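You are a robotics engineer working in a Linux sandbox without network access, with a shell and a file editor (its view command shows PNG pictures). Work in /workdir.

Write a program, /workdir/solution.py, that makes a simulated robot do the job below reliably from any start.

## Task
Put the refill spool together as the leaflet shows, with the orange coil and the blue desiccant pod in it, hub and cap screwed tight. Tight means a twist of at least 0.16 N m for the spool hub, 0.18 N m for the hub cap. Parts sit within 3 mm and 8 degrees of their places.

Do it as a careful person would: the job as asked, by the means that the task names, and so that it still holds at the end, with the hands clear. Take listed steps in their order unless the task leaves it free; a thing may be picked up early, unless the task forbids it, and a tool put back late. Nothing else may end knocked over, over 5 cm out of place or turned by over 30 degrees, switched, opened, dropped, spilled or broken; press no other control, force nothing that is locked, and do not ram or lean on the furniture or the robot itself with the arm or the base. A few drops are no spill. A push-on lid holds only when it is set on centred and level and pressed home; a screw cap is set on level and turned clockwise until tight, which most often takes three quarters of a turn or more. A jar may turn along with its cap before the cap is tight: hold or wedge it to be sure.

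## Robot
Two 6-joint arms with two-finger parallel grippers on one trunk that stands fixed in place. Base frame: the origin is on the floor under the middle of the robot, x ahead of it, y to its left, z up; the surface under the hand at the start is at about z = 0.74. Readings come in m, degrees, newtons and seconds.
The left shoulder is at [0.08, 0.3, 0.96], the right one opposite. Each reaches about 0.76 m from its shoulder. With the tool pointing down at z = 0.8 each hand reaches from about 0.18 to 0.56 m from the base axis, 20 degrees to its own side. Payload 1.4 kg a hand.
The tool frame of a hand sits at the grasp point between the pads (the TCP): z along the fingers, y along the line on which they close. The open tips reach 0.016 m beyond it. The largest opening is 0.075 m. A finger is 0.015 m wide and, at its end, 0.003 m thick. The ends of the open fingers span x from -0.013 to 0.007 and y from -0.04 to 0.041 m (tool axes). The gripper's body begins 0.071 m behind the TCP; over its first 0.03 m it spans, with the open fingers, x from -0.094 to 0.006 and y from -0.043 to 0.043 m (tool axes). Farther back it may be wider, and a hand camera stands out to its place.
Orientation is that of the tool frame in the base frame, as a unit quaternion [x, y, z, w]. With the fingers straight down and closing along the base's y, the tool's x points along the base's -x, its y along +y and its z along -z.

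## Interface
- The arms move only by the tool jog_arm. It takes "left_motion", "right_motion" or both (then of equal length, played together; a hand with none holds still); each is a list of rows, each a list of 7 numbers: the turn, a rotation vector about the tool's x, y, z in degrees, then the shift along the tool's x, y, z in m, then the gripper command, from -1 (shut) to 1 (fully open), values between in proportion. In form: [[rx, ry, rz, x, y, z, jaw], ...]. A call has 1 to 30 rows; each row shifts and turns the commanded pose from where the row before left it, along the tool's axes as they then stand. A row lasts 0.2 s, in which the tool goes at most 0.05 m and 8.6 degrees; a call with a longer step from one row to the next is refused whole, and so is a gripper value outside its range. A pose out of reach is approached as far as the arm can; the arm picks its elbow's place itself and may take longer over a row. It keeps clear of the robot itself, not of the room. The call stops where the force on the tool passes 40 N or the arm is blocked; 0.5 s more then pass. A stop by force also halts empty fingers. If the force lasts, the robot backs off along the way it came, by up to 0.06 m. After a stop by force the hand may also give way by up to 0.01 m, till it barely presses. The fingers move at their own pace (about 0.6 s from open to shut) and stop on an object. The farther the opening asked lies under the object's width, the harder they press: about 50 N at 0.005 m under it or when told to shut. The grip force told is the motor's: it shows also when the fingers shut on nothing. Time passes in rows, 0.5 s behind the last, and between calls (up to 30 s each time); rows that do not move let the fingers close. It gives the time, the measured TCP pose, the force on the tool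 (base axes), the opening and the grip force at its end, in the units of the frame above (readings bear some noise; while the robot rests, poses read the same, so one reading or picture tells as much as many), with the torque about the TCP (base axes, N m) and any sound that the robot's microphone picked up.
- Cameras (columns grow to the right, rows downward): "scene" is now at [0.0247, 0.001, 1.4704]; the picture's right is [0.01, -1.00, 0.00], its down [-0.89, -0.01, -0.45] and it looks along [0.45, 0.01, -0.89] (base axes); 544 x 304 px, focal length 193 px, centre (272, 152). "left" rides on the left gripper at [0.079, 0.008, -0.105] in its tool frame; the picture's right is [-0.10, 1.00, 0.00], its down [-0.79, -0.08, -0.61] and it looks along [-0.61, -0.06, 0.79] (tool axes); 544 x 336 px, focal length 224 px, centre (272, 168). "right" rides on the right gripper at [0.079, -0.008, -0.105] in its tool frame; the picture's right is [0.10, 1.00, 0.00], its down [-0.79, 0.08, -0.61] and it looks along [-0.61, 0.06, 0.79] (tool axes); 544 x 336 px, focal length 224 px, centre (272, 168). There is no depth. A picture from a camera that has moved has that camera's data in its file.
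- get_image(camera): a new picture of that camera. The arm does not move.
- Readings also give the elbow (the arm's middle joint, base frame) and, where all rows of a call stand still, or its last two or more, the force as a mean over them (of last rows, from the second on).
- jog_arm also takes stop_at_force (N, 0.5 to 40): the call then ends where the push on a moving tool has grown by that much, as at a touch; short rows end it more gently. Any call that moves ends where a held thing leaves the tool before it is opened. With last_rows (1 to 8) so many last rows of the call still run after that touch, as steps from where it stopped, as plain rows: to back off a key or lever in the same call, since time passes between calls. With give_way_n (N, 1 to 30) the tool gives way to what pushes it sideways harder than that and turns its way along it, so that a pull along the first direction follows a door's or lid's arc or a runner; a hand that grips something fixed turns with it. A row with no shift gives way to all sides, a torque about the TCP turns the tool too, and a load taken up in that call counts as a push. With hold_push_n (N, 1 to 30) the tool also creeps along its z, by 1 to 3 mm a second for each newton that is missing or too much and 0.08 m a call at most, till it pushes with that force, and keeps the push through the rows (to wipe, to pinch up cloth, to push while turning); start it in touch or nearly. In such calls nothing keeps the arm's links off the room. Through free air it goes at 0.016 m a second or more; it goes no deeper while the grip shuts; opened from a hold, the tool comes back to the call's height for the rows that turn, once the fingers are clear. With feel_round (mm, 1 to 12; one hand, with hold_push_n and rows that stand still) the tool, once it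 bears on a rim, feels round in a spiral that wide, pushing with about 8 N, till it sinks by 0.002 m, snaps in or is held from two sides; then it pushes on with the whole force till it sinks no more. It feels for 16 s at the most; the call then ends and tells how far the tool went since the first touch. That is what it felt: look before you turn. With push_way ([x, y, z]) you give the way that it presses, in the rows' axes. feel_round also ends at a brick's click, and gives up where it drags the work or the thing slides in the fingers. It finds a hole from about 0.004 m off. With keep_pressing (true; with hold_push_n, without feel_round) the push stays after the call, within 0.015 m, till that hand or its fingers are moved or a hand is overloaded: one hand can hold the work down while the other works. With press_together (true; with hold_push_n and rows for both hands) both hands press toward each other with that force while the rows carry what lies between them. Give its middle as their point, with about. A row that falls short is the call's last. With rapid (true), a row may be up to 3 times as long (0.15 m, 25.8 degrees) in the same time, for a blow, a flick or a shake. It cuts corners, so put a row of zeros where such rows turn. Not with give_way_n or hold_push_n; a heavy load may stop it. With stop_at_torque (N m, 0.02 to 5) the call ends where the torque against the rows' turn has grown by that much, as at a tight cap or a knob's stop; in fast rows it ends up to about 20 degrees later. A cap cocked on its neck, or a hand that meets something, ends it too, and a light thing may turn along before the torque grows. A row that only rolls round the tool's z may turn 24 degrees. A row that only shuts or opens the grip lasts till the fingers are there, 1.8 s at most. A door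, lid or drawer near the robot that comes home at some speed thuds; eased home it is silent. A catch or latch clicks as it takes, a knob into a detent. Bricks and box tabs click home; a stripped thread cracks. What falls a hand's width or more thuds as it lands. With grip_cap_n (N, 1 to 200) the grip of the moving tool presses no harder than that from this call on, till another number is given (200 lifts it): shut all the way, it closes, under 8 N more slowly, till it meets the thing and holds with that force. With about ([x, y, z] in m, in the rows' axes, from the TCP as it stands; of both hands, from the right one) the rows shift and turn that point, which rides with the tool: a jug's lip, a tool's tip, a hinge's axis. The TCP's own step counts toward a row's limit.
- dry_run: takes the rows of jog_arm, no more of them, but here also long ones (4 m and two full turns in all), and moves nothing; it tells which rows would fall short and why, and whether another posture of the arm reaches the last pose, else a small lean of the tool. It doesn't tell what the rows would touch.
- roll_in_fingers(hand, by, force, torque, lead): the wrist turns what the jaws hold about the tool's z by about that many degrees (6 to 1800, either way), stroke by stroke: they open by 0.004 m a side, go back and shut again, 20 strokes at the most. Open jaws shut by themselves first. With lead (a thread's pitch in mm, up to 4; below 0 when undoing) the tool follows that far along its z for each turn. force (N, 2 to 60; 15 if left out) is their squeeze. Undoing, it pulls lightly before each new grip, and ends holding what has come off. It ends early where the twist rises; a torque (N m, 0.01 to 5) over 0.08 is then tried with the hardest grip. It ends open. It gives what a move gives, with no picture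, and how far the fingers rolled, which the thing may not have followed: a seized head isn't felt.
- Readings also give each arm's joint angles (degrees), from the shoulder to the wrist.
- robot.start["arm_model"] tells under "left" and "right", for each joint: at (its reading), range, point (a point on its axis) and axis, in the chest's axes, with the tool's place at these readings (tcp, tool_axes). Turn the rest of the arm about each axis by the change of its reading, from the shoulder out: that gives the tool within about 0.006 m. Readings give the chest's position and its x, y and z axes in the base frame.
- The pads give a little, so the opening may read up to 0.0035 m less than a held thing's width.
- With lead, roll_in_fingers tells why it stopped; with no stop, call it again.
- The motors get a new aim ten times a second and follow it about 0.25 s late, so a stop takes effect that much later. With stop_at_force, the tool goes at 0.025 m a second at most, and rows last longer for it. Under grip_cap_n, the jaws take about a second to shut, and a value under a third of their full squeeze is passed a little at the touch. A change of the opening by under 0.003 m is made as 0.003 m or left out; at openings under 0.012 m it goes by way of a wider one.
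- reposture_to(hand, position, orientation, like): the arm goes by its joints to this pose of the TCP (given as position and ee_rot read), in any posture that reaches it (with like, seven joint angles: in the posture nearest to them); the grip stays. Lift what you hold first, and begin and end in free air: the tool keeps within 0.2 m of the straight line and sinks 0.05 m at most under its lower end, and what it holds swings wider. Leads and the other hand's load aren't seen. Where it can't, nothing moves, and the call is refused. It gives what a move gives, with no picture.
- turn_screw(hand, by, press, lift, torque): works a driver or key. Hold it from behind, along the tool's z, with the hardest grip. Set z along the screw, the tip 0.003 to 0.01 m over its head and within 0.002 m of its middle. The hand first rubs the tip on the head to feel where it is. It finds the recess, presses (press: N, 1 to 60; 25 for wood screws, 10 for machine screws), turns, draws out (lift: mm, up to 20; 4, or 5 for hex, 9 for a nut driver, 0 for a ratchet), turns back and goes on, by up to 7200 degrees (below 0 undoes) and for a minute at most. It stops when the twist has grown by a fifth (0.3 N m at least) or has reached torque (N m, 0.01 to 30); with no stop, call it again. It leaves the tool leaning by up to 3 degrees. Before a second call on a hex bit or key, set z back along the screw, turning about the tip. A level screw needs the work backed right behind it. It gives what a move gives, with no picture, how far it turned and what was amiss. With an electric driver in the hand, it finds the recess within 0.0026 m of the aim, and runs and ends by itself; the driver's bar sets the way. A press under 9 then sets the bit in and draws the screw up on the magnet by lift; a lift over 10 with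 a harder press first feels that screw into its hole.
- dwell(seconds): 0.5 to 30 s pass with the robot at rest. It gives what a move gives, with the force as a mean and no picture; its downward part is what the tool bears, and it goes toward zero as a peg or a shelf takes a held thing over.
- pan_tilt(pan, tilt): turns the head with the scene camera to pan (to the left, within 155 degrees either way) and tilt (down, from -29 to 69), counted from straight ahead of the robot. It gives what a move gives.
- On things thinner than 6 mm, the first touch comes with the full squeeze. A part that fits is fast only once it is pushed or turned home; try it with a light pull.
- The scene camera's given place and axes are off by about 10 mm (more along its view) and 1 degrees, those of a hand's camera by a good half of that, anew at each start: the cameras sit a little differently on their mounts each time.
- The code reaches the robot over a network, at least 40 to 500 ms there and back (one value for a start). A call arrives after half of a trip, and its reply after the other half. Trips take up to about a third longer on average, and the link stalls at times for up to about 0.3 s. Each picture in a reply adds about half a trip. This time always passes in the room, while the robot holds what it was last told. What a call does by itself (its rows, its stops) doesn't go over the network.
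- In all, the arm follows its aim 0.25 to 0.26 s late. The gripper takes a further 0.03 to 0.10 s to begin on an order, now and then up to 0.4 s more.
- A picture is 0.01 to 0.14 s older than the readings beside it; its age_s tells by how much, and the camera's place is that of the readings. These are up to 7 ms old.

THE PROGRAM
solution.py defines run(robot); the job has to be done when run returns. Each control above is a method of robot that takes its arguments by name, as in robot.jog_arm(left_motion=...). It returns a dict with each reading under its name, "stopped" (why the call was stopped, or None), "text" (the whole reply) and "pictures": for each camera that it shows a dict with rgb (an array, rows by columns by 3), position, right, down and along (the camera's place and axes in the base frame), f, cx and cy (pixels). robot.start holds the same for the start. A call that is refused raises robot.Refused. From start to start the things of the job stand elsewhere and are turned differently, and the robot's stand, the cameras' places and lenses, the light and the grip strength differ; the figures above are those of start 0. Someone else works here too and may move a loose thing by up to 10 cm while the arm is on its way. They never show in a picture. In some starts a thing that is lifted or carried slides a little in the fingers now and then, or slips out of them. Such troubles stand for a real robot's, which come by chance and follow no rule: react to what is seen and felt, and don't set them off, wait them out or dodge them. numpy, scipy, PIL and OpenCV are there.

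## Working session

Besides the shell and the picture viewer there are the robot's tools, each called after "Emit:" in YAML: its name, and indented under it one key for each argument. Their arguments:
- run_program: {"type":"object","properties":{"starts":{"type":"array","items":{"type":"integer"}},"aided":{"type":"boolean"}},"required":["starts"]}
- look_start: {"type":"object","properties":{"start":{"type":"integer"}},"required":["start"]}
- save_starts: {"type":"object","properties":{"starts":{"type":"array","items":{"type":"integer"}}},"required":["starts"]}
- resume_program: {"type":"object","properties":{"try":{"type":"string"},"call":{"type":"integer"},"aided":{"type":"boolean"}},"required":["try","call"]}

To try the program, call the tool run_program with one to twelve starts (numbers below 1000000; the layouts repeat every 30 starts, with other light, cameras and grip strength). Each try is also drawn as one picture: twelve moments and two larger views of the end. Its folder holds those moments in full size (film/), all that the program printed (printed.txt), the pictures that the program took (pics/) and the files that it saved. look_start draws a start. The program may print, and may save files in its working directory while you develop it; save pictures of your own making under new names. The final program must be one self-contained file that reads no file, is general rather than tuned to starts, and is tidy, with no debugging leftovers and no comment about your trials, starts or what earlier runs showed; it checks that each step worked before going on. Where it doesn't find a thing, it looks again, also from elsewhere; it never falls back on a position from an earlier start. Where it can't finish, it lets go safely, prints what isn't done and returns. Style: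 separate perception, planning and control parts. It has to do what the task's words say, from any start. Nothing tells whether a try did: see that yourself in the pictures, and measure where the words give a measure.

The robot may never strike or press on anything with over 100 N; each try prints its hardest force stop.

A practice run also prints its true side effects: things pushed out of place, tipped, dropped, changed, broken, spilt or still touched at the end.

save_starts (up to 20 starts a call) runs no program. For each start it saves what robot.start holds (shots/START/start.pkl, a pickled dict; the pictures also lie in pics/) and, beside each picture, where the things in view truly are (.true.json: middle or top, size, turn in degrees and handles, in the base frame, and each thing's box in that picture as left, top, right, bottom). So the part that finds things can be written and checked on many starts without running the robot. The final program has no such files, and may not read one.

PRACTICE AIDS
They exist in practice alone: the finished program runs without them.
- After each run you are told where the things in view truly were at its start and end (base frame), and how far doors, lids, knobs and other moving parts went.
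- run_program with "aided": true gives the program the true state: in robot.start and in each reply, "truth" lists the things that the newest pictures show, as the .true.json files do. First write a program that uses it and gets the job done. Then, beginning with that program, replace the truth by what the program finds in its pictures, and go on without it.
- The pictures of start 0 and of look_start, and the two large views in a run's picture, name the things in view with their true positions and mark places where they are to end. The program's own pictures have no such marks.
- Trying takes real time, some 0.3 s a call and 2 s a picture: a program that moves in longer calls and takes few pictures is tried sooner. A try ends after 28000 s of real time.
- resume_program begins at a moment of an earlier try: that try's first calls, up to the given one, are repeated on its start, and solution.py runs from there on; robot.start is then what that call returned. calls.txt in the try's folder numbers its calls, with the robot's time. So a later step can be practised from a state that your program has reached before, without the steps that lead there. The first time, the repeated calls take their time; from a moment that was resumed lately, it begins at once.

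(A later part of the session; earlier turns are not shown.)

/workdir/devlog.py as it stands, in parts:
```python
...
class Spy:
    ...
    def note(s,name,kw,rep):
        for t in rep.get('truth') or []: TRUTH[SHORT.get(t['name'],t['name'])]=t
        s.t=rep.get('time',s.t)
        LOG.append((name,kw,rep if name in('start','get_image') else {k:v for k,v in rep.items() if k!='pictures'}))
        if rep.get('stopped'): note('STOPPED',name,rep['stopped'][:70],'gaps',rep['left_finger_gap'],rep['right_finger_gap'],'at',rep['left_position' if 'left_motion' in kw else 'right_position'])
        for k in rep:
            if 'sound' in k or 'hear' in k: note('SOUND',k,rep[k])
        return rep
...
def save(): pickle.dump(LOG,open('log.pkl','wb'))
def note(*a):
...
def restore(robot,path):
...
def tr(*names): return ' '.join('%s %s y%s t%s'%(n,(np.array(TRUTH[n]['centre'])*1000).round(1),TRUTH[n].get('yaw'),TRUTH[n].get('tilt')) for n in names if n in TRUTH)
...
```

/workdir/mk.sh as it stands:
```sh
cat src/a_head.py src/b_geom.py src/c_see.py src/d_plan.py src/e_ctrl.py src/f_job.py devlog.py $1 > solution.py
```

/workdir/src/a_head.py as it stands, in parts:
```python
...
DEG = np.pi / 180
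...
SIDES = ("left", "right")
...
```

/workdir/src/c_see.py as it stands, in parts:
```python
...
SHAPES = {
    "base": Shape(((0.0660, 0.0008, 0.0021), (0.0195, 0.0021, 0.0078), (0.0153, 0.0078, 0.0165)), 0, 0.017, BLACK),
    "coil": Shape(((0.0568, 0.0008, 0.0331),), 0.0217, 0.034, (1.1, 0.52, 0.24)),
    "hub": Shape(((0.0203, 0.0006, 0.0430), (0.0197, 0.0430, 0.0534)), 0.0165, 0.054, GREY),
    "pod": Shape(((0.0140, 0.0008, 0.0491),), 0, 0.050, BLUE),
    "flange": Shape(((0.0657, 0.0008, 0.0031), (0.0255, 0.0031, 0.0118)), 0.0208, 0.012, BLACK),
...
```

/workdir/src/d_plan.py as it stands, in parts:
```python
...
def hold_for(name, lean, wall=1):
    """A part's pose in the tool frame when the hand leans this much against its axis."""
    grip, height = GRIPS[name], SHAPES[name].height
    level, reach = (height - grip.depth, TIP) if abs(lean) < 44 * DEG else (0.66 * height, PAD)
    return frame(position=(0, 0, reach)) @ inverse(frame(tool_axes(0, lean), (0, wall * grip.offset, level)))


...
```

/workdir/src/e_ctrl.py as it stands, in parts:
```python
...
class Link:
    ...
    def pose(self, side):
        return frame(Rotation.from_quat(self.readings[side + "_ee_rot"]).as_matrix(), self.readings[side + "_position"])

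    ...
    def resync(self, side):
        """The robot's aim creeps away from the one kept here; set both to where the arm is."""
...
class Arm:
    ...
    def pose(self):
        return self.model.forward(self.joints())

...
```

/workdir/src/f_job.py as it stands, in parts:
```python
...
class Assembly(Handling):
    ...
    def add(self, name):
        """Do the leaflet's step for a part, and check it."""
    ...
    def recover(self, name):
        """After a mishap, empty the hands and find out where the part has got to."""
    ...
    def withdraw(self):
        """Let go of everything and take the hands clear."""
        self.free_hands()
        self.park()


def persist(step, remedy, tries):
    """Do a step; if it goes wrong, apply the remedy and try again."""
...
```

View /workdir/tmp/m.png

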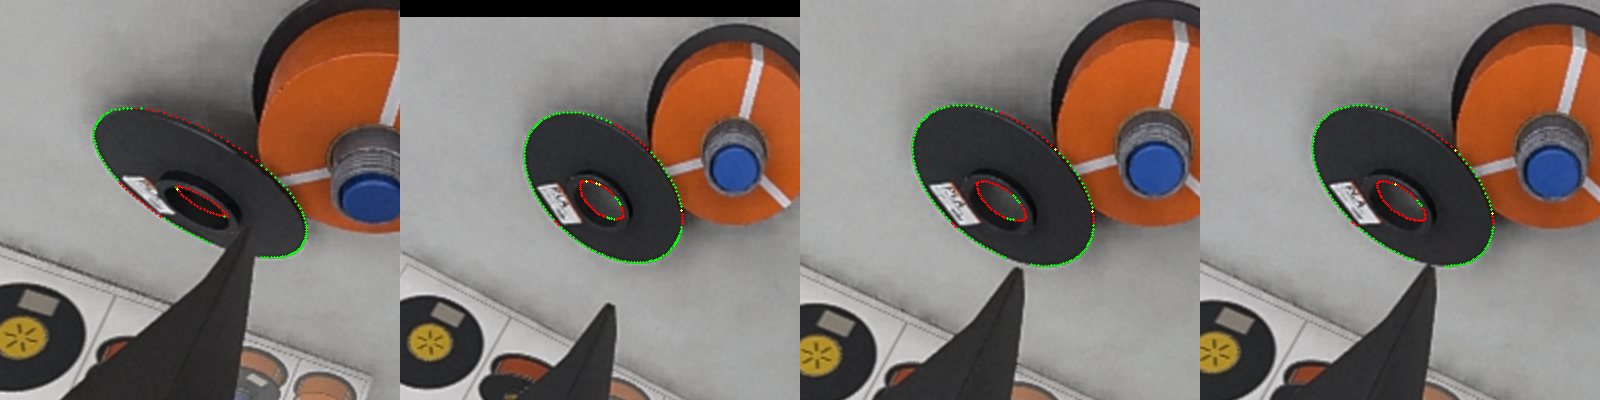

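```bash
cd /workdir && cat > exp18.py <<'E'
def run(robot):
    try:
        w=restore(robot,'/workdir/runs/047_start155/pod.pkl');arm=w.arms['right']
        for s in SIDES: w.link.aims[s]=w.link.pose(s)
        for s in SIDES: w.link.resync(s)
        arm.opening=0;arm.held='flange';arm.hold=hold_for('flange',15*DEG);arm.weight=.4;w.poses.pop('flange')
        w.recover('flange')
        for name in ('flange','cap'):
            persist(lambda: w.add(name), lambda: w.recover(name), 4);w.done.append(name);note('DONE',name,tr(*SHAPES))
        w.withdraw()
    except Exception: note(traceback.format_exc());print(traceback.format_exc())
    finally: save()
E
sh mk.sh exp18.py
```

```text
(no output)
```

Emit:
resume_program:
  try: "046_start155"
  call: 355
  aided: true

```text
start 155: the program ran to its end; ended at 1115 s after 195 calls; force stops 0; side effects: none; picture: runs/048_start155/film.png
truly, at the start (base frame, m): spool base middle [0.446, -0.135, 0.748], turned 64.0 degrees; filament coil middle [0.343, 0.08, 0.757], turned 110.0 degrees; desiccant pod middle [0.567, -0.157, 0.765], turned 95.0 degrees; top flange middle [0.48, -0.324, 0.746], turned -2.0 degrees; spool hub middle [0.522, 0.196, 0.76], turned 147.0 degrees; hub cap middle [0.295, -0.258, 0.75], turned -75.0 degrees
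truly, at the end (base frame, m): spool base middle [0.362, -0.087, 0.748], turned 66.0 degrees; filament coil middle [0.362, -0.088, 0.761], turned 81.0 degrees; top flange middle [0.362, -0.088, 0.784], turned 70.0 degrees; hub cap middle [0.362, -0.087, 0.8], turned -130.0 degrees
```

```bash
cd /workdir && python3 final.py && wc -l solution.py && ls runs | tail -5 && ls src
```

```text
1998 lines; []
1997 solution.py
046_start177
046_start188
046_start199
047_start155
048_start155
a_head.py
b_geom.py
c_see.py
d_plan.py
e_ctrl.py
f_job.py
```

```bash
cd /workdir && ls runs/048_start155 && tail -60 runs/048_start155/out.txt
```

```text
calls.txt
film
film.png
log.pkl
out.txt
pics
printed.txt
solution.py
v009_sight_base.jpg
v009_sight_coil.jpg
v009_sight_flange.jpg
v009_sight_hub.jpg
v012_sight_base.jpg
v012_sight_coil.jpg
v012_sight_flange.jpg
v012_sight_hub.jpg
v015_sight_base.jpg
v015_sight_flange.jpg
v015_sight_hub.jpg
v018_sight_flange.jpg
v024_sight_flange.jpg
v026_sight_flange.jpg
v032_hold_flange.jpg
v035_hold_flange.jpg
v035_sight_base.jpg
v035_sight_coil.jpg
v035_sight_hub.jpg
v038_hold_flange.jpg
v053_sight_base.jpg
v053_sight_hub.jpg
v056_sight_base.jpg
v056_sight_coil.jpg
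v056_sight_flange.jpg
v056_sight_hub.jpg
v062_sight_cap.jpg
v064_sight_cap.jpg
v072_hold_cap.jpg
v075_hold_cap.jpg
v075_sight_base.jpg
v075_sight_flange.jpg
v075_sight_hub.jpg
v100_sight_base.jpg
v100_sight_cap.jpg
v100_sight_coil.jpg
v100_sight_flange.jpg
v121_sight_base.jpg
v121_sight_cap.jpg
v121_sight_coil.jpg
v121_sight_flange.jpg
v143_sight_base.jpg
v143_sight_cap.jpg
v143_sight_coil.jpg
v143_sight_flange.jpg
v166_sight_base.jpg
v166_sight_cap.jpg
v166_sight_coil.jpg
v166_sight_flange.jpg
v186_hold_cap.jpg
v192_sight_base.jpg
v192_sight_cap.jpg
v192_sight_flange.jpg
100 932s sight hub none
100 932s sight flange s0.92 n66 [ 1.5 -1.   0.2 -0.2  0.1] at [363.3 -78.9 784.2] err [-3.  3.  0.] tilt 0
100 932s sight cap s0.91 n77 [ 1.2 -0.7  2.2  0.   0.2] at [363.  -78.6 804.4] err [-3.  3. -1.] tilt 0
102 937s grip cap [ 0.16 -0.22  0.02] 0.049 53.5
106 943s run 68 0.0473 49.3166 cap [365. -83. 805.] y136.0 t0 base [365. -83. 748.] y72.0 t0
107 945s run 43 0.0337 49.1833 cap [365. -83. 804.] y111.0 t0 base [365. -83. 748.] y72.0 t0
108 948s run 18 0.0782 48.9043 cap [365. -83. 804.] y86.0 t0 base [365. -83. 748.] y72.0 t0
109 950s run -7 0.0595 48.7225 cap [365. -83. 804.] y61.0 t0 base [365. -83. 748.] y72.0 t0
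110 953s run -31 0.0715 48.6749 cap [365. -83. 804.] y36.0 t0 base [365. -83. 748.] y72.0 t0
111 956s run -56 0.0659 48.401 cap [365. -84. 804.] y11.0 t0 base [365. -83. 748.] y72.0 t0
112 958s run -82 0.0716 48.0366 cap [365. -84. 803.] y-14.0 t0 base [365. -83. 748.] y72.0 t0
113 960s run -98 0.0522 48.0421 cap [365. -84. 803.] y-29.0 t0 base [365. -84. 748.] y72.0 t0
121 976s sight base s0.93 n42 [ 1.  -1.8  0.5 -0.   0.1] at [361.6 -79.8 749. ] err [-3.  3.  1.] tilt 0
121 976s sight coil s0.81 n22 [ 1.5 -2.3  0.4 -0.  -0. ] at [362.2 -80.2 761.1] err [-3.  4.  0.] tilt 0
121 976s sight hub none
121 976s sight flange s0.90 n65 [ 1.1 -2.4  0.7 -0.1  0.1] at [361.7 -80.3 784.7] err [-2.  4.  1.] tilt 0
121 976s sight cap s0.94 n79 [ 1.3 -1.9  1.9  0.   0.1] at [362.  -79.9 803.7] err [-3.  3.  1.] tilt 0
124 982s grip cap [-0.45 -0.69 -1.27] 0.049 54.0
128 988s run 69 0.0846 49.7173 cap [364. -84. 803.] y-54.0 t0 base [364. -84. 748.] y72.0 t0
129 990s run 43 0.0971 49.7867 cap [364. -84. 803.] y-79.0 t0 base [364. -84. 748.] y72.0 t0
130 993s run 18 0.1137 49.2777 cap [364. -84. 803.] y-104.0 t0 base [364. -84. 748.] y71.0 t0
131 995s run -6 0.0879 48.9939 cap [364. -85. 803.] y-129.0 t0 base [364. -84. 748.] y71.0 t0
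132 998s run -31 0.0773 49.0009 cap [364. -85. 802.] y-154.0 t0 base [364. -85. 748.] y71.0 t0
133 1000s run -56 0.0913 48.8437 cap [364. -85. 802.] y-179.0 t0 base [364. -85. 748.] y71.0 t0
134 1003s run -82 0.0935 48.5906 cap [364. -85. 802.] y156.0 t0 base [364. -85. 748.] y71.0 t0
135 1005s run -97 0.1017 48.2727 cap [364. -85. 802.] y141.0 t0 base [364. -85. 748.] y71.0 t0
143 1019s sight base s0.95 n41 [ 0.1 -1.4  0.3 -0.   0. ] at [360.8 -81.3 748.8] err [-3.  4.  1.] tilt 0
143 1019s sight coil s0.88 n22 [ 0.8 -1.8  0.4 -0.  -0. ] at [361.5 -81.7 761.1] err [-2.  3.  0.] tilt 0
143 1019s sight hub none
143 1019s sight flange s0.93 n70 [ 0.4 -1.8  0.6 -0.1  0.1] at [361.1 -81.7 784.6] err [-3.  3.  1.] tilt 0
143 1019s sight cap s0.90 n76 [ 0.5 -1.4  0.  -0.   0.1] at [361.2 -81.4 802.3] err [-3.  4.  0.] tilt 0
147 1027s grip cap [-0.95  0.17  0.08] 0.049 54.0
151 1033s run 68 0.07 49.9049 cap [363. -86. 802.] y116.0 t0 base [363. -86. 748.] y71.0 t0
152 1035s run 43 0.0605 49.8452 cap [363. -86. 802.] y91.0 t0 base [363. -86. 748.] y71.0 t0
153 1038s run 18 0.0812 49.5325 cap [363. -86. 802.] y66.0 t0 base [363. -86. 748.] y71.0 t0
154 1041s run -7 0.0894 49.2249 cap [363. -86. 801.] y42.0 t0 base [363. -86. 748.] y71.0 t0
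155 1043s run -31 0.1048 49.2721 cap [363. -86. 801.] y17.0 t0 base [363. -86. 748.] y71.0 t0
156 1046s run -57 0.0748 48.8871 cap [363. -86. 801.] y-9.0 t0 base [363. -86. 748.] y71.0 t0
157 1048s run -83 0.0914 48.4358 cap [363. -86. 801.] y-34.0 t0 base [363. -86. 748.] y71.0 t0
158 1051s run -98 0.0468 48.5242 cap [363. -86. 801.] y-49.0 t0 base [363. -86. 748.] y71.0 t0
166 1066s sight base s0.88 n38 [ 1.1 -1.8  0.4 -0.1  0. ] at [359.9 -82.1 748.9] err [-3.  4.  1.] tilt 0
166 1066s sight coil s0.75 n21 [ 2.  -1.9  0.3 -0.  -0. ] at [360.9 -82.2 761. ] err [-2.  4.  0.] tilt 0
166 1066s sight hub none
166 1066s sight flange s0.93 n67 [ 1.6 -2.   0.7 -0.2  0. ] at [360.5 -82.2 784.7] err [-3.  4.  1.] tilt 0
166 1066s sight cap s0.93 n78 [ 1.2 -1.6 -1.4  0.1 -0. ] at [360.  -81.9 800.7] err [-3.  4. -0.] tilt 0
171 1076s grip cap [ 0.52 -0.27 -0.  ] 0.049 53.6
175 1082s run 69 0.0608 49.7163 cap [362. -87. 801.] y-73.0 t0 base [362. -87. 748.] y71.0 t0
176 1084s run 44 0.1294 49.8743 cap [362. -87. 800.] y-98.0 t0 base [362. -87. 748.] y71.0 t0
177 1087s run 20 0.3349 49.7456 cap [362. -87. 800.] y-121.0 t0 base [362. -87. 748.] y67.0 t0
183 1094s tight 0.2863 cap [362. -87. 800.] y-123.0 t0 base [362. -87. 748.] y66.0 t0 turned 744
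184 1096s tight 0.3467 cap [362. -87. 800.] y-126.0 t0 base [362. -87. 748.] y66.0 t0 turned 748
185 1098s tight 0.4245 cap [362. -87. 800.] y-130.0 t0 base [362. -87. 748.] y66.0 t0 turned 752
186 1098s hold cap CLEAR s0.96 n53 [-0.2 -0.5 -0.9  0.2  1.4] at [352.5 -86.4 793.5] err [-9.  1. -7.] tilt 0
186 1098s depth cap 12.0669
192 1106s sight base s0.95 n21 [ 0.3 -1.7  0.6 -0.   0. ] at [360.2 -83.8 749.1] err [-2.  3.  1.] tilt 0
192 1106s sight coil none
192 1106s sight hub none
192 1106s sight flange s0.97 n104 [-0.7 -2.1  0.9 -0.   0.1] at [359.7 -84.4 784.9] err [-2.  4.  1.] tilt 0
192 1106s sight cap SEAT s0.98 n81 [ 0.7 -0.1  1.2 -0.4  0.1] at [360.1 -84.2 801.7] err [-2.  3.  2.] tilt 0
192 1106s DONE cap base [362. -87. 748.] y66.0 t0 coil [362. -88. 761.] y81.0 t0 hub [362. -87. 775.] y-138.0 t0 pod [362. -87. 782.] y99.0 t0 flange [362. -88. 784.] y70.0 t0 cap [362. -87. 800.] y-130.0 t0
```

```bash
cd /workdir && cp solution.py final_v2.py && sed -n 1,520p solution.py
```

```text
"""Assemble the refill spool: base, coil, hub (screwed), pod, top flange, cap (screwed).

The head camera maps the table, and the hand cameras calibrate the arms on the parts. Each part
is then found by its outline, taken, measured in the fingers and tipped over the rim that it has
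to pass. Hub and cap are turned, under a push that holds the base, until the twist shows them tight.

The file has five parts: geometry, perception, planning, control and the job itself.
Lengths are in metres, angles in radians, poses are 4 x 4 matrices in the base frame.
"""
from collections import namedtuple
from contextlib import suppress
from functools import cached_property
from itertools import product

import cv2
import numpy as np
from scipy import ndimage
from scipy.spatial.transform import Rotation

DEG = np.pi / 180
UP = np.array([0.0, 0.0, 1.0])
TABLE = 0.74
SIDES = ("left", "right")
SIGN = {"left": 1, "right": -1}


class Trouble(Exception):
    """A step did not work out."""


class OutOfReach(Trouble):
    """No arm gets to a place."""


# A step may also fail on a picture or a reading that makes no sense.
MISHAPS = (Trouble, ValueError, LookupError, cv2.error)


# ======================================================================================
# Geometry
# ======================================================================================

def unit(v):
    return v / np.linalg.norm(v, axis=-1, keepdims=True)


def turn(rotvec):
    return Rotation.from_rotvec(rotvec).as_matrix()


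def turn_of(matrix):
    return Rotation.from_matrix(matrix).as_rotvec()


def about(axis, angle):
    """Rotation matrices about axis 0, 1 or 2 for an angle or an array of angles."""
    angle = np.asarray(angle, float)
    i, j = (axis + 1) % 3, (axis + 2) % 3
    matrix = np.zeros(angle.shape + (3, 3))
    matrix[..., axis, axis] = 1
    matrix[..., i, i] = matrix[..., j, j] = np.cos(angle)
    matrix[..., j, i] = np.sin(angle)
    matrix[..., i, j] = -np.sin(angle)
    return matrix


def frame(rotation=np.eye(3), position=(0, 0, 0)):
    rotation, position = np.asarray(rotation, float), np.asarray(position, float)
    pose = np.zeros(np.broadcast_shapes(rotation.shape[:-2], position.shape[:-1]) + (4, 4))
    pose[..., :3, :3], pose[..., :3, 3], pose[..., 3, 3] = rotation, position, 1
    return pose


def small_frame(six):
    """The pose with shift six[:3] and rotation vector six[3:]."""
    return frame(turn(six[3:6]), six[:3])


def inverse(pose):
    return np.linalg.inv(pose)


def carry(pose, points):
    """Points given in a pose's own frame, seen from outside."""
    return points @ np.swapaxes(pose[..., :3, :3], -1, -2) + pose[..., None, :3, 3]


def shifted(pose, shift):
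    return frame(pose[..., :3, :3], pose[..., :3, 3] + shift)


def raised(pose, height):
    return shifted(pose, height * UP)


def blend(a, b, share):
    rotation = a[:3, :3] @ turn(share * turn_of(a[:3, :3].T @ b[:3, :3]))
    return frame(rotation, a[:3, 3] + share * (b[:3, 3] - a[:3, 3]))


def apart(a, b):
    """Distance and angle between two poses."""
    return np.linalg.norm(a[:3, 3] - b[:3, 3]), np.linalg.norm(turn_of(a[:3, :3].T @ b[:3, :3]))


def tool_axes(yaw, lean):
    """Fingers down, facing along yaw and leaning forward (away from the camera) by lean."""
    return about(2, yaw) @ about(1, np.pi - np.asarray(lean, float))


def body_room(tools):
    """How far the hand keeps from the robot's own crossbar and shoulders, at tool poses."""
    camera = np.mgrid[0.057:0.101:2j, -0.028:0.028:2j, -0.127:-0.085:2j].reshape(3, -1).T
    gripper = np.mgrid[-0.094:0.006:2j, -0.05:0.05:2j, -0.2:-0.071:3j].reshape(3, -1).T
    x, y, z = np.moveaxis(carry(tools, np.vstack([camera, gripper, (0, -0.04, 0.016), (0, 0.04, 0.016)])), -1, 0)
    crossbar = np.linalg.norm(np.maximum([x - 0.16, abs(y) - 0.46, z - 0.87], 0), axis=0) - 0.025
    shoulders = np.linalg.norm([x - 0.07, abs(y) - 0.3, np.maximum(z - 1, 0)], axis=0) - 0.075
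    return np.minimum(crossbar, shoulders).min(axis=-1)


class Kinematics:
    """Closed-form kinematics of one arm, with angles counted from its square posture."""

    SQUARE = np.array([0, 0, 90, 90, 90, 0]) * DEG

    def __init__(self, model, chest):
        joints = [i for i, axis in enumerate(model["axis"]) if np.linalg.norm(axis) > 0.5]
        pose, points = frame(position=chest), []
        for i, square in zip(joints, self.SQUARE):
            point = np.array(model["point"][i])
            points.append(carry(pose, point[None])[0])
            rotation = turn(unit(np.array(model["axis"][i])) * (square - model["at"][i] * DEG))
            pose = pose @ frame(rotation, point - rotation @ point)
        tcp = carry(pose, np.array([model["tcp"]]))[0]
        self.root = np.append(points[0][:2], points[1][2])
        wrist = np.array([points[5][0], points[5][1], points[4][2]])
        self.links = np.diff([self.root, points[1], points[2], points[3], wrist], axis=0) * [1, 0, 1]
        self.hand = tool_axes(0, 0).T @ (tcp - wrist) * [1, 0, 1]
        self.limits = np.array([model["range"][i] for i in joints]) * DEG - self.SQUARE[:, None]
        self.straight = np.arctan2(self.links[2, 2], self.links[2, 0]) - np.pi / 2
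        self.limits[2, 0] = max(self.limits[2, 0], self.straight + 8 * DEG)

    def _chain(self, q):
        """Points on the six axes, the axes' directions and the tool pose."""
        q = np.asarray(q, float)
        plane = about(2, q[..., 0])
        pitches = np.cumsum(q[..., 1:4], axis=-1)
        turns = [plane] + [plane @ about(1, pitches[..., i]) for i in range(3)]
        points = [self.root + 0 * q[..., :3]]
        for rotation, link in zip(turns, self.links):
            points.append(points[-1] + rotation @ link)
        wrist = turns[3] @ about(0, q[..., 4])
        rotation = wrist @ about(2, q[..., 5]) @ tool_axes(0, 0)
        axes = [plane[..., 2]] + [plane[..., 1]] * 3 + [wrist[..., 0], wrist[..., 2]]
        return points + points[-1:], axes, frame(rotation, points[-1] + rotation @ self.hand)

    def forward(self, q):
        return self._chain(q)[2]

    def joint_torques(self, q, point, force):
        """What each joint has to give for a force at a point."""
        points, axes, _ = self._chain(q)
        return np.array([a @ np.cross(point - p, force) for p, a in zip(points, axes)])

    def backward(self, pose):
        """Joint angles for poses (elbow up); the elbow is all but straight where they are too far."""
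        rotation = pose[..., :3, :3]
        wrist = pose[..., :3, 3] - rotation @ self.hand - self.root
        heading = np.arctan2(wrist[..., 1], wrist[..., 0])
        local = about(2, -heading) @ rotation @ tool_axes(0, 0).T
        pitch = np.arctan2(local[..., 0, 2], local[..., 2, 2])
        tilt = -np.arcsin(np.clip(local[..., 1, 2], -1, 1))
        roll = np.arctan2(local[..., 1, 0], local[..., 1, 1])
        drop = about(1, pitch) @ self.links[3]
        out = np.hypot(wrist[..., 0], wrist[..., 1]) - self.links[0, 0] - drop[..., 0]
        up = wrist[..., 2] - drop[..., 2]
        upper, fore = np.linalg.norm(self.links[1:3], axis=1)
        cosine = (out ** 2 + up ** 2 - upper ** 2 - fore ** 2) / (2 * upper * fore)
        bend = np.arccos(np.clip(cosine, -1, np.cos(11 * DEG)))
        shoulder = np.arctan2(out, up) - np.arctan2(fore * np.sin(bend), upper + fore * np.cos(bend))
        elbow = bend + self.straight
        return np.stack([heading, shoulder, elbow, pitch - shoulder - elbow, tilt, roll], axis=-1)

    def margin(self, q):
        """How far joint angles stay from their limits and from the stretched elbow."""
        to_limits = np.minimum(q - self.limits[:, 0], self.limits[:, 1] - q).min(axis=-1)
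        return np.minimum(to_limits, 0.5 * (q[..., 2] - self.straight - 12 * DEG))


class ArmModel:
    """Kinematics plus the errors of the readings: joint zeros, a misplaced root and hand."""

    SPREAD = np.concatenate([np.array([0.7, 1.2, 1.2, 3, 3, 3]) * DEG,
                             [0.012, 0.008, 0.008, 0.5 * DEG, 1.0 * DEG, 0.5 * DEG],
                             [0.001, 0.001, 0.003, 0.4 * DEG, 0.4 * DEG, 0.4 * DEG]])

    def __init__(self, kinematics, errors=np.zeros(18)):
        self.kinematics, self.errors = kinematics, errors
        root = frame(position=kinematics.root)
        self._root = root @ small_frame(errors[6:12]) @ inverse(root)
        self._hand = small_frame(errors[12:18])

    def forward(self, q):
        return self._root @ self.kinematics.forward(q + self.errors[:6]) @ self._hand

    def backward(self, pose):
        return self.kinematics.backward(inverse(self._root) @ pose @ inverse(self._hand)) - self.errors[:6]

    def margin(self, pose):
        """Room in the joints, or to the body at 0.4 degrees a millimetre; below zero a pose is out of reach."""
        q = self.backward(pose)
        return np.min([self.kinematics.margin(q), self.kinematics.margin(q + self.errors[:6]),
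                       400 * DEG * body_room(self.kinematics.forward(q))], axis=0)

    def heading(self, point):
        """The direction in which the arm points to get to a place."""
        way = np.asarray(point)[..., :2] - self.kinematics.root[:2]
        return np.arctan2(way[..., 1], way[..., 0])


# ======================================================================================
# Perception
# ======================================================================================

# A part is a stack of cylinders (radius, bottom, top) with a bore, about the z of its own
# frame. The steps are the outline as it shows, with rounded edges; height is the full one.
# Colours are counted against the table's.
Shape = namedtuple("Shape", "steps bore height colour")
WHITE, GREY, BLACK, BLUE = (1.0, 1.0, 1.0), (0.62, 0.66, 0.70), (0.27, 0.27, 0.28), (0.22, 0.36, 0.7)
SHAPES = {
    "base": Shape(((0.0660, 0.0008, 0.0021), (0.0195, 0.0021, 0.0078), (0.0153, 0.0078, 0.0165)), 0, 0.017, BLACK),
    "coil": Shape(((0.0568, 0.0008, 0.0331),), 0.0217, 0.034, (1.1, 0.52, 0.24)),
    "hub": Shape(((0.0203, 0.0006, 0.0430), (0.0197, 0.0430, 0.0534)), 0.0165, 0.054, GREY),
    "pod": Shape(((0.0140, 0.0008, 0.0491),), 0, 0.050, BLUE),
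    "flange": Shape(((0.0657, 0.0008, 0.0031), (0.0255, 0.0031, 0.0118)), 0.0208, 0.012, BLACK),
    "cap": Shape(((0.0250, 0.0008, 0.0204),), 0, 0.021, (1.1, 0.9, 0.25)),
}
ROLLERS = ("hub", "pod")

# The edge of a finger as the hand's camera sees it: tool x, thickness, tool z.
FINGER_EDGE = np.array([(-44.3, 2.0, -27.5), (-17.7, 0.2, 1.6), (-5.2, 0.1, 15.5), (4.8, 0.3, 15.9),
                        (5.5, 2.8, 16.0), (5.6, 7.4, -10.5), (5.9, 23.4, -49.9)]) / 1000
FINGER_ROOT = np.array([(6, 28, -68), (6, 0, -68), (-70, 0, -60)]) / 1000
GRIPPER_FRONT = np.array([(6, -60, -54), (6, 60, -54), (6, 60, -75), (6, -60, -75)]) / 1000

# How many pixels an outline is sought on either side, round by round.
NEAR, FAR = (10, 6, 3, 2, 2), (16, 10, 6, 3, 2, 2)

# What one picture tells about a part: its pose, the share of its outline that was found
# there, and the residuals slope @ offset + miss for small offsets from that pose.
Sighting = namedtuple("Sighting", "name view pose support count slope miss")


def radius_of(name):
    return SHAPES[name].steps[0][0]


def extent_of(name):
    """The radius of the patch of table that a part may cover, standing or lying."""
    return np.hypot(radius_of(name), SHAPES[name].height / 2) if name in ROLLERS else radius_of(name)


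def middle_of(name, pose):
    return pose[..., :3, 3] + pose[..., :3, 2] * SHAPES[name].height / 2


def standing(place, z=TABLE):
    return frame(position=(place[0], place[1], z))


def lying(name, place, yaw):
    """A part on its side with its top towards yaw; its own x points up."""
    axis = np.array([np.cos(yaw), np.sin(yaw), 0])
    middle = np.array([place[0], place[1], TABLE + radius_of(name)])
    return frame(np.column_stack([UP, np.cross(axis, UP), axis]), middle - axis * SHAPES[name].height / 2)


def reversed_part(name, pose):
    """The same part turned end for end."""
    return pose @ frame(about(0, np.pi), (0, 0, SHAPES[name].height))


def tilt_of(pose):
    return np.arccos(np.clip(pose[2, 2], -1, 1))


def nudged(pose, offset):
    """A part's pose after a shift along its x, y, z and a tilt about its x, y."""
    return pose @ small_frame(np.append(offset, 0))


def offset_between(pose, other):
    local = inverse(pose) @ other
    return np.append(local[:3, 3], (-local[1, 2], local[0, 2]))


def given_pose(picture):
    axes = np.column_stack([picture["right"], picture["down"], picture["along"]])
    return frame(Rotation.from_matrix(axes).as_matrix(), picture["position"])


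def filled(mask):
    """A mask with each of its patches filled out to its convex hull."""
    hulls = np.zeros(mask.shape, np.uint8)
    for contour in cv2.findContours(mask.astype(np.uint8), cv2.RETR_EXTERNAL, cv2.CHAIN_APPROX_SIMPLE)[0]:
        cv2.fillConvexPoly(hulls, cv2.convexHull(contour), 1)
    return hulls > 0


class View:
    """A picture with its camera's pose, balanced so that the table is white."""

    def __init__(self, picture, pose, covered=()):
        rgb = np.asarray(picture["rgb"], np.float32)
        self.pose, self.focal = pose, picture["f"]
        self.centre = np.array([picture["cx"], picture["cy"]]) - 0.5
        self.size = np.array(rgb.shape[1::-1])
        hidden = np.zeros(rgb.shape[:2], np.uint8)
        for points in covered:
            cv2.fillConvexPoly(hidden, cv2.convexHull(self.pixels(points).round().astype(np.int32)), 1)
        self.clear = 1 - cv2.dilate(hidden, np.ones((7, 7), np.uint8))
        self.rgb = rgb / self._table_colour(rgb)
        red, _, blue = np.moveaxis(cv2.GaussianBlur(self.rgb, (0, 0), 1.0), -1, 0)
        self.blueness = (blue - red) / (blue + red + 0.1)

    def _table_colour(self, rgb):
        grid = np.mgrid[0:self.size[0]:4, 0:self.size[1]:4].reshape(2, -1).T
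        rays = self.rays(grid) @ self.pose[:3, :3].T
        spots = self.pose[:3, 3] + rays * (TABLE - self.pose[2, 3]) / np.minimum(rays[:, 2:], -1e-3)
        colours = rgb[grid[:, 1], grid[:, 0]]
        usable = (np.ptp(colours, axis=1) < 0.4 * colours.max(axis=1)) & self.shows(grid)
        near = usable & (abs(spots[:, 0] - 0.52) < 0.2) & (abs(spots[:, 1]) < 0.55)
        colours = colours[near if near.sum() > 300 else usable]
        brightness = colours.sum(axis=1)
        return np.median(colours[brightness >= np.percentile(brightness, 40)], axis=0)

    def pixels(self, points):
        """Where points given in the camera's frame show."""
        return self.focal * points[..., :2] / np.maximum(points[..., 2:], 1e-3) + self.centre

    def project(self, points):
        return self.pixels(carry(inverse(self.pose), points))

    def rays(self, pixels):
        return np.column_stack([(pixels - self.centre) / self.focal, np.ones(len(pixels))])

    def shows(self, pixels, border=3):
        inside = ((pixels >= border) & (pixels < self.size - border)).all(axis=-1)
        index = np.clip(pixels.round(), 0, self.size - 1).astype(int)
        return inside & (self.clear[index[..., 1], index[..., 0]] > 0)

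    @cached_property
    def layers(self):
        """What edges are sought in: the colours, their blueness and the pod without its windows."""
        return np.dstack([self.rgb, 2 * self.blueness, self.tones["pod"].astype(np.float32)])

    @cached_property
    def tones(self):
        """For the table and for each part, the pixels that have its colour."""
        red, green, blue = np.moveaxis(cv2.GaussianBlur(self.rgb, (0, 0), 0.8), -1, 0)
        blueness = self.blueness
        black = (np.maximum(red, blue) < 0.45) & (abs(blueness) < 0.15)
        lit, shaded = (blueness > 0.15) & (blue > green), (blueness > 0.1) & (blue > green) & (blue < 0.4)
        pod = filled(ndimage.binary_closing(ndimage.binary_propagation(lit, mask=lit | shaded), iterations=2))
        return {"base": black, "flange": black, "pod": pod,
                "coil": (green < 0.62 * red) & (blue < 0.45 * red) & (red > 0.35),
                "cap": (green > 0.65 * red) & (green < 1.05 * red) & (blue < 0.58 * green) & (red > 0.35),
                "hub": (blueness > 0.025) & (blue > 0.25) & ~ndimage.binary_dilation(pod, iterations=4),
                "table": (blueness < 0.025) & (blueness > -0.07) & (green > 0.5)}


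def sample(image, pixels):
    pixels = pixels.astype(np.float32)
    return cv2.remap(image, pixels[..., 0], pixels[..., 1], cv2.INTER_LINEAR, borderMode=cv2.BORDER_REPLICATE)


def find_edges(layers, pixels, normals, channels, reach):
    """Along each normal, where its own mix of layers drops most, and by how much.

    Colour is blurred more than brightness, so within a short reach any sharp change counts.
    """
    steps = np.arange(-reach - 3, reach + 3.01, 0.5)
    lines = pixels[:, None] + steps[:, None] * normals[:, None]
    across = normals[:, None, ::-1] * [-1, 1]
    profiles = sum(sample(layers, lines + k * across) for k in (-1, 0, 1)) / 3
    change = ndimage.gaussian_filter1d(profiles, 1.4 if reach <= 2 else 2.4, axis=1, order=1)
    if reach <= 2:
        drop = np.linalg.norm(change * ((channels != 0) & (np.arange(channels.shape[1]) < 4))[:, None], axis=2)
    else:
        drop = -np.einsum("nsc,nc->ns", change, channels)
    peaks = (drop >= np.roll(drop, 1, axis=1)) & (drop >= np.roll(drop, -1, axis=1)) & (abs(steps) <= reach)
    score = np.where(peaks, drop * np.exp(-0.5 * (steps / reach) ** 2), -np.inf)
    rows, best = np.arange(len(pixels)), np.clip(score.argmax(axis=1), 5, len(steps) - 6)
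    before, at, after = (drop[rows, best + k] for k in (-1, 0, 1))
    offsets = steps[best] + 0.25 * (before - after) / np.minimum(before - 2 * at + after, -1e-9)
    contrast = ((profiles[rows, best - 5] - profiles[rows, best + 5]) * channels).sum(axis=1)
    return np.where(peaks[rows, best], offsets, 0), contrast * peaks[rows, best]


def jacobian(function, x, step=1e-5):
    value = function(x)
    return value, np.column_stack([(function(x + step * e) - value) / step for e in np.eye(len(x))])


def robust_fit(residuals, x, spread, scale, rounds=3):
    """Gauss-Newton for pixel residuals with outliers, drawn to zero by the spread of x."""
    for _ in range(rounds):
        miss, slope = jacobian(residuals, x)
        weights = 1 / (scale ** 2 + miss ** 2)
        normal = slope.T @ (slope * weights[:, None]) + np.diag(spread ** -2.0)
        x = x - np.linalg.solve(normal, slope.T @ (weights * miss) + x / spread ** 2)
    return x


def finger_points(profile, gap, side):
    return (profile + [0, gap / 2, 0]) * [1, side, 1]


def fit_mount(pictures, gap, nominal):
    """Where a hand's camera truly sits in the tool frame, from the fingers' outline."""
    view = View(pictures[0], frame())
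    darkness = -np.percentile([np.max(p["rgb"], axis=2) for p in pictures], 70, axis=0).astype(np.float32)
    image = np.dstack([darkness / -np.percentile(darkness, 30)] * 3)
    shares = np.concatenate([i + (np.arange(n) + 0.5) / n for i, n in enumerate((10, 5, 3, 1, 8, 10))])
    edge, onward = (np.column_stack([np.interp(s, np.arange(7), c) for c in FINGER_EDGE.T])
                    for s in (shares, shares + 0.01))
    points, ahead = (np.vstack([finger_points(e, gap, side) for side in (-1, 1)]) for e in (edge, onward))

    def shown(x, which=points):
        return view.pixels(carry(inverse(nominal @ small_frame(x)), which))

    x, spread = np.zeros(6), np.array([0.006] * 3 + [0.6 * DEG] * 3)
    for reach in (30, 20, 12, 8, 4, 2.5, 2, 2):
        pixels = shown(x)
        normals = unit(shown(x, ahead) - pixels)[:, ::-1] * [1, -1] * np.repeat([-1, 1], len(edge))[:, None]
        offsets, contrast = find_edges(image, pixels, normals, np.full((len(points), 3), 1 / 3), reach)
        found, good = pixels + offsets[:, None] * normals, contrast > 0.15
        x = robust_fit(lambda y: ((shown(y) - found) * normals).sum(axis=1)[good], x, spread, 0.2 * reach)
    if np.mean(good & (abs(offsets) < 0.7)) < 0.7:
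        raise Trouble("the fingers do not show in their camera")
    return nominal @ small_frame(x)


def ring(radius, z):
    """Points on a circle about the z axis, and their tangents."""
    turns = about(2, np.linspace(0, 2 * np.pi, int(1500 * radius) + 30, endpoint=False))
    return turns @ (radius, 0, z), turns[:, :, 1]


def outline(shape, eye):
    """Points on a part's rims and flanks, with their tangents, in the part's own frame."""
    rims = [(radius, z) for radius, *ends in shape.steps for z in ends]
    if shape.bore > shape.height:
        rims += [(shape.bore, shape.steps[0][1]), (shape.bore, shape.steps[-1][2])]
    points, tangents = (list(lines) for lines in zip(*(ring(*rim) for rim in rims)))
    for radius, bottom, top in shape.steps:
        heights = np.arange(bottom + 0.002, top - 0.001, 0.002 / max(np.hypot(*unit(eye)[:2]), 0.2))
        for sign in (-1, 1):
            angle = np.arctan2(eye[1], eye[0]) + sign * np.arccos(min(1, radius / np.hypot(*eye[:2])))
            points.append(about(2, angle) @ (radius, 0, 0) + np.outer(heights, UP))
            tangents.append(np.tile(UP, (len(heights), 1)))
    return np.vstack(points), np.vstack(tangents)


def depths(shape, eye, rays):
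    """How far rays from the eye go before they meet a part, all in the part's own frame."""
    a, b, c = (rays[:, :2] ** 2).sum(axis=1) + 1e-12, rays[:, :2] @ eye[:2], eye[:2] @ eye[:2]
    walls = [(*step, -1) for step in shape.steps] + [(shape.bore, shape.steps[0][1], shape.steps[-1][2], 1)]
    nearest = np.full(len(rays), np.inf)
    for radius, bottom, top, side in walls:
        square = b * b - a * (c - radius ** 2)
        depth = (side * np.sqrt(np.maximum(square, 0)) - b) / a
        z = eye[2] + depth * rays[:, 2]
        nearest = np.where((square > 0) & (depth > 0) & (z >= bottom) & (z <= top), np.minimum(nearest, depth), nearest)
    for radius, *ends in shape.steps:
        for z in ends:
            depth = (z - eye[2]) / np.where(rays[:, 2] == 0, 1e-9, rays[:, 2])
            square = (a * depth + 2 * b) * depth + c
            hit = (depth > 0) & (square <= radius ** 2) & (square >= shape.bore ** 2)
            nearest = np.where(hit, np.minimum(nearest, depth), nearest)
    return nearest


def seen_depths(view, name, pose, pixels):
    camera = inverse(pose) @ view.pose
    return depths(SHAPES[name], camera[:3, 3], view.rays(pixels) @ camera[:3, :3].T)


def contrast_channel(colour, behind):
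    """The mix of a view's layers that drops by one from a colour to what lies behind it."""
    if {colour, behind} == {GREY, WHITE}:
        return np.array([-0.35, -0.35, -0.35, 8.0, 0]) * (1 if colour == GREY else -1)
    step, pod = np.subtract(colour, behind), 0.5 * ((colour == BLUE) - (behind == BLUE))
    mix = step if BLACK in (colour, behind) and not pod else step - step.mean()
    return np.append((1 - abs(pod)) * mix / max(mix @ step, 1e-9), (0, pod))


def mouth(shape, eye):
    """The rim of a part's bore at the end that faces the eye, with tangents; none if it is seen edge on."""
    z = shape.steps[-1][2] if eye[2] > 0 else shape.steps[0][1]
    points, tangents = ring(shape.bore, z)
    shown = np.full(len(points), not -0.5 < (eye[2] - np.clip(eye[2], 0, shape.height)) / np.hypot(*eye[:2]) < 0.5)
    return points[shown], np.sign(eye[2]) * tangents[shown]


def silhouette(view, name, pose, others):
    """A part's visible edges: own points, pixels, outward normals and colour channels.

    These are its outline and, for the hub, which is hard to tell from the table, its dark mouth.
    """
    local, shape = inverse(view.pose) @ pose, SHAPES[name]
    eye = inverse(local)[:3, 3]
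    lines = [outline(shape, eye)] + [mouth(shape, eye)] * (name == "hub")
    points, tangents = (np.vstack(part) for part in zip(*lines))
    dark = np.arange(len(points)) >= len(lines[0][0])
    spots = carry(local, points)
    pixels = view.pixels(spots)
    normals = unit(view.pixels(carry(local, points + 1e-4 * tangents)) - pixels + 1e-9)[:, ::-1] * [1, -1]
    ahead, astern = (np.isfinite(seen_depths(view, name, pose, pixels + k * normals)) for k in (0.15, -0.15))
    normals[ahead & ~dark] *= -1
```

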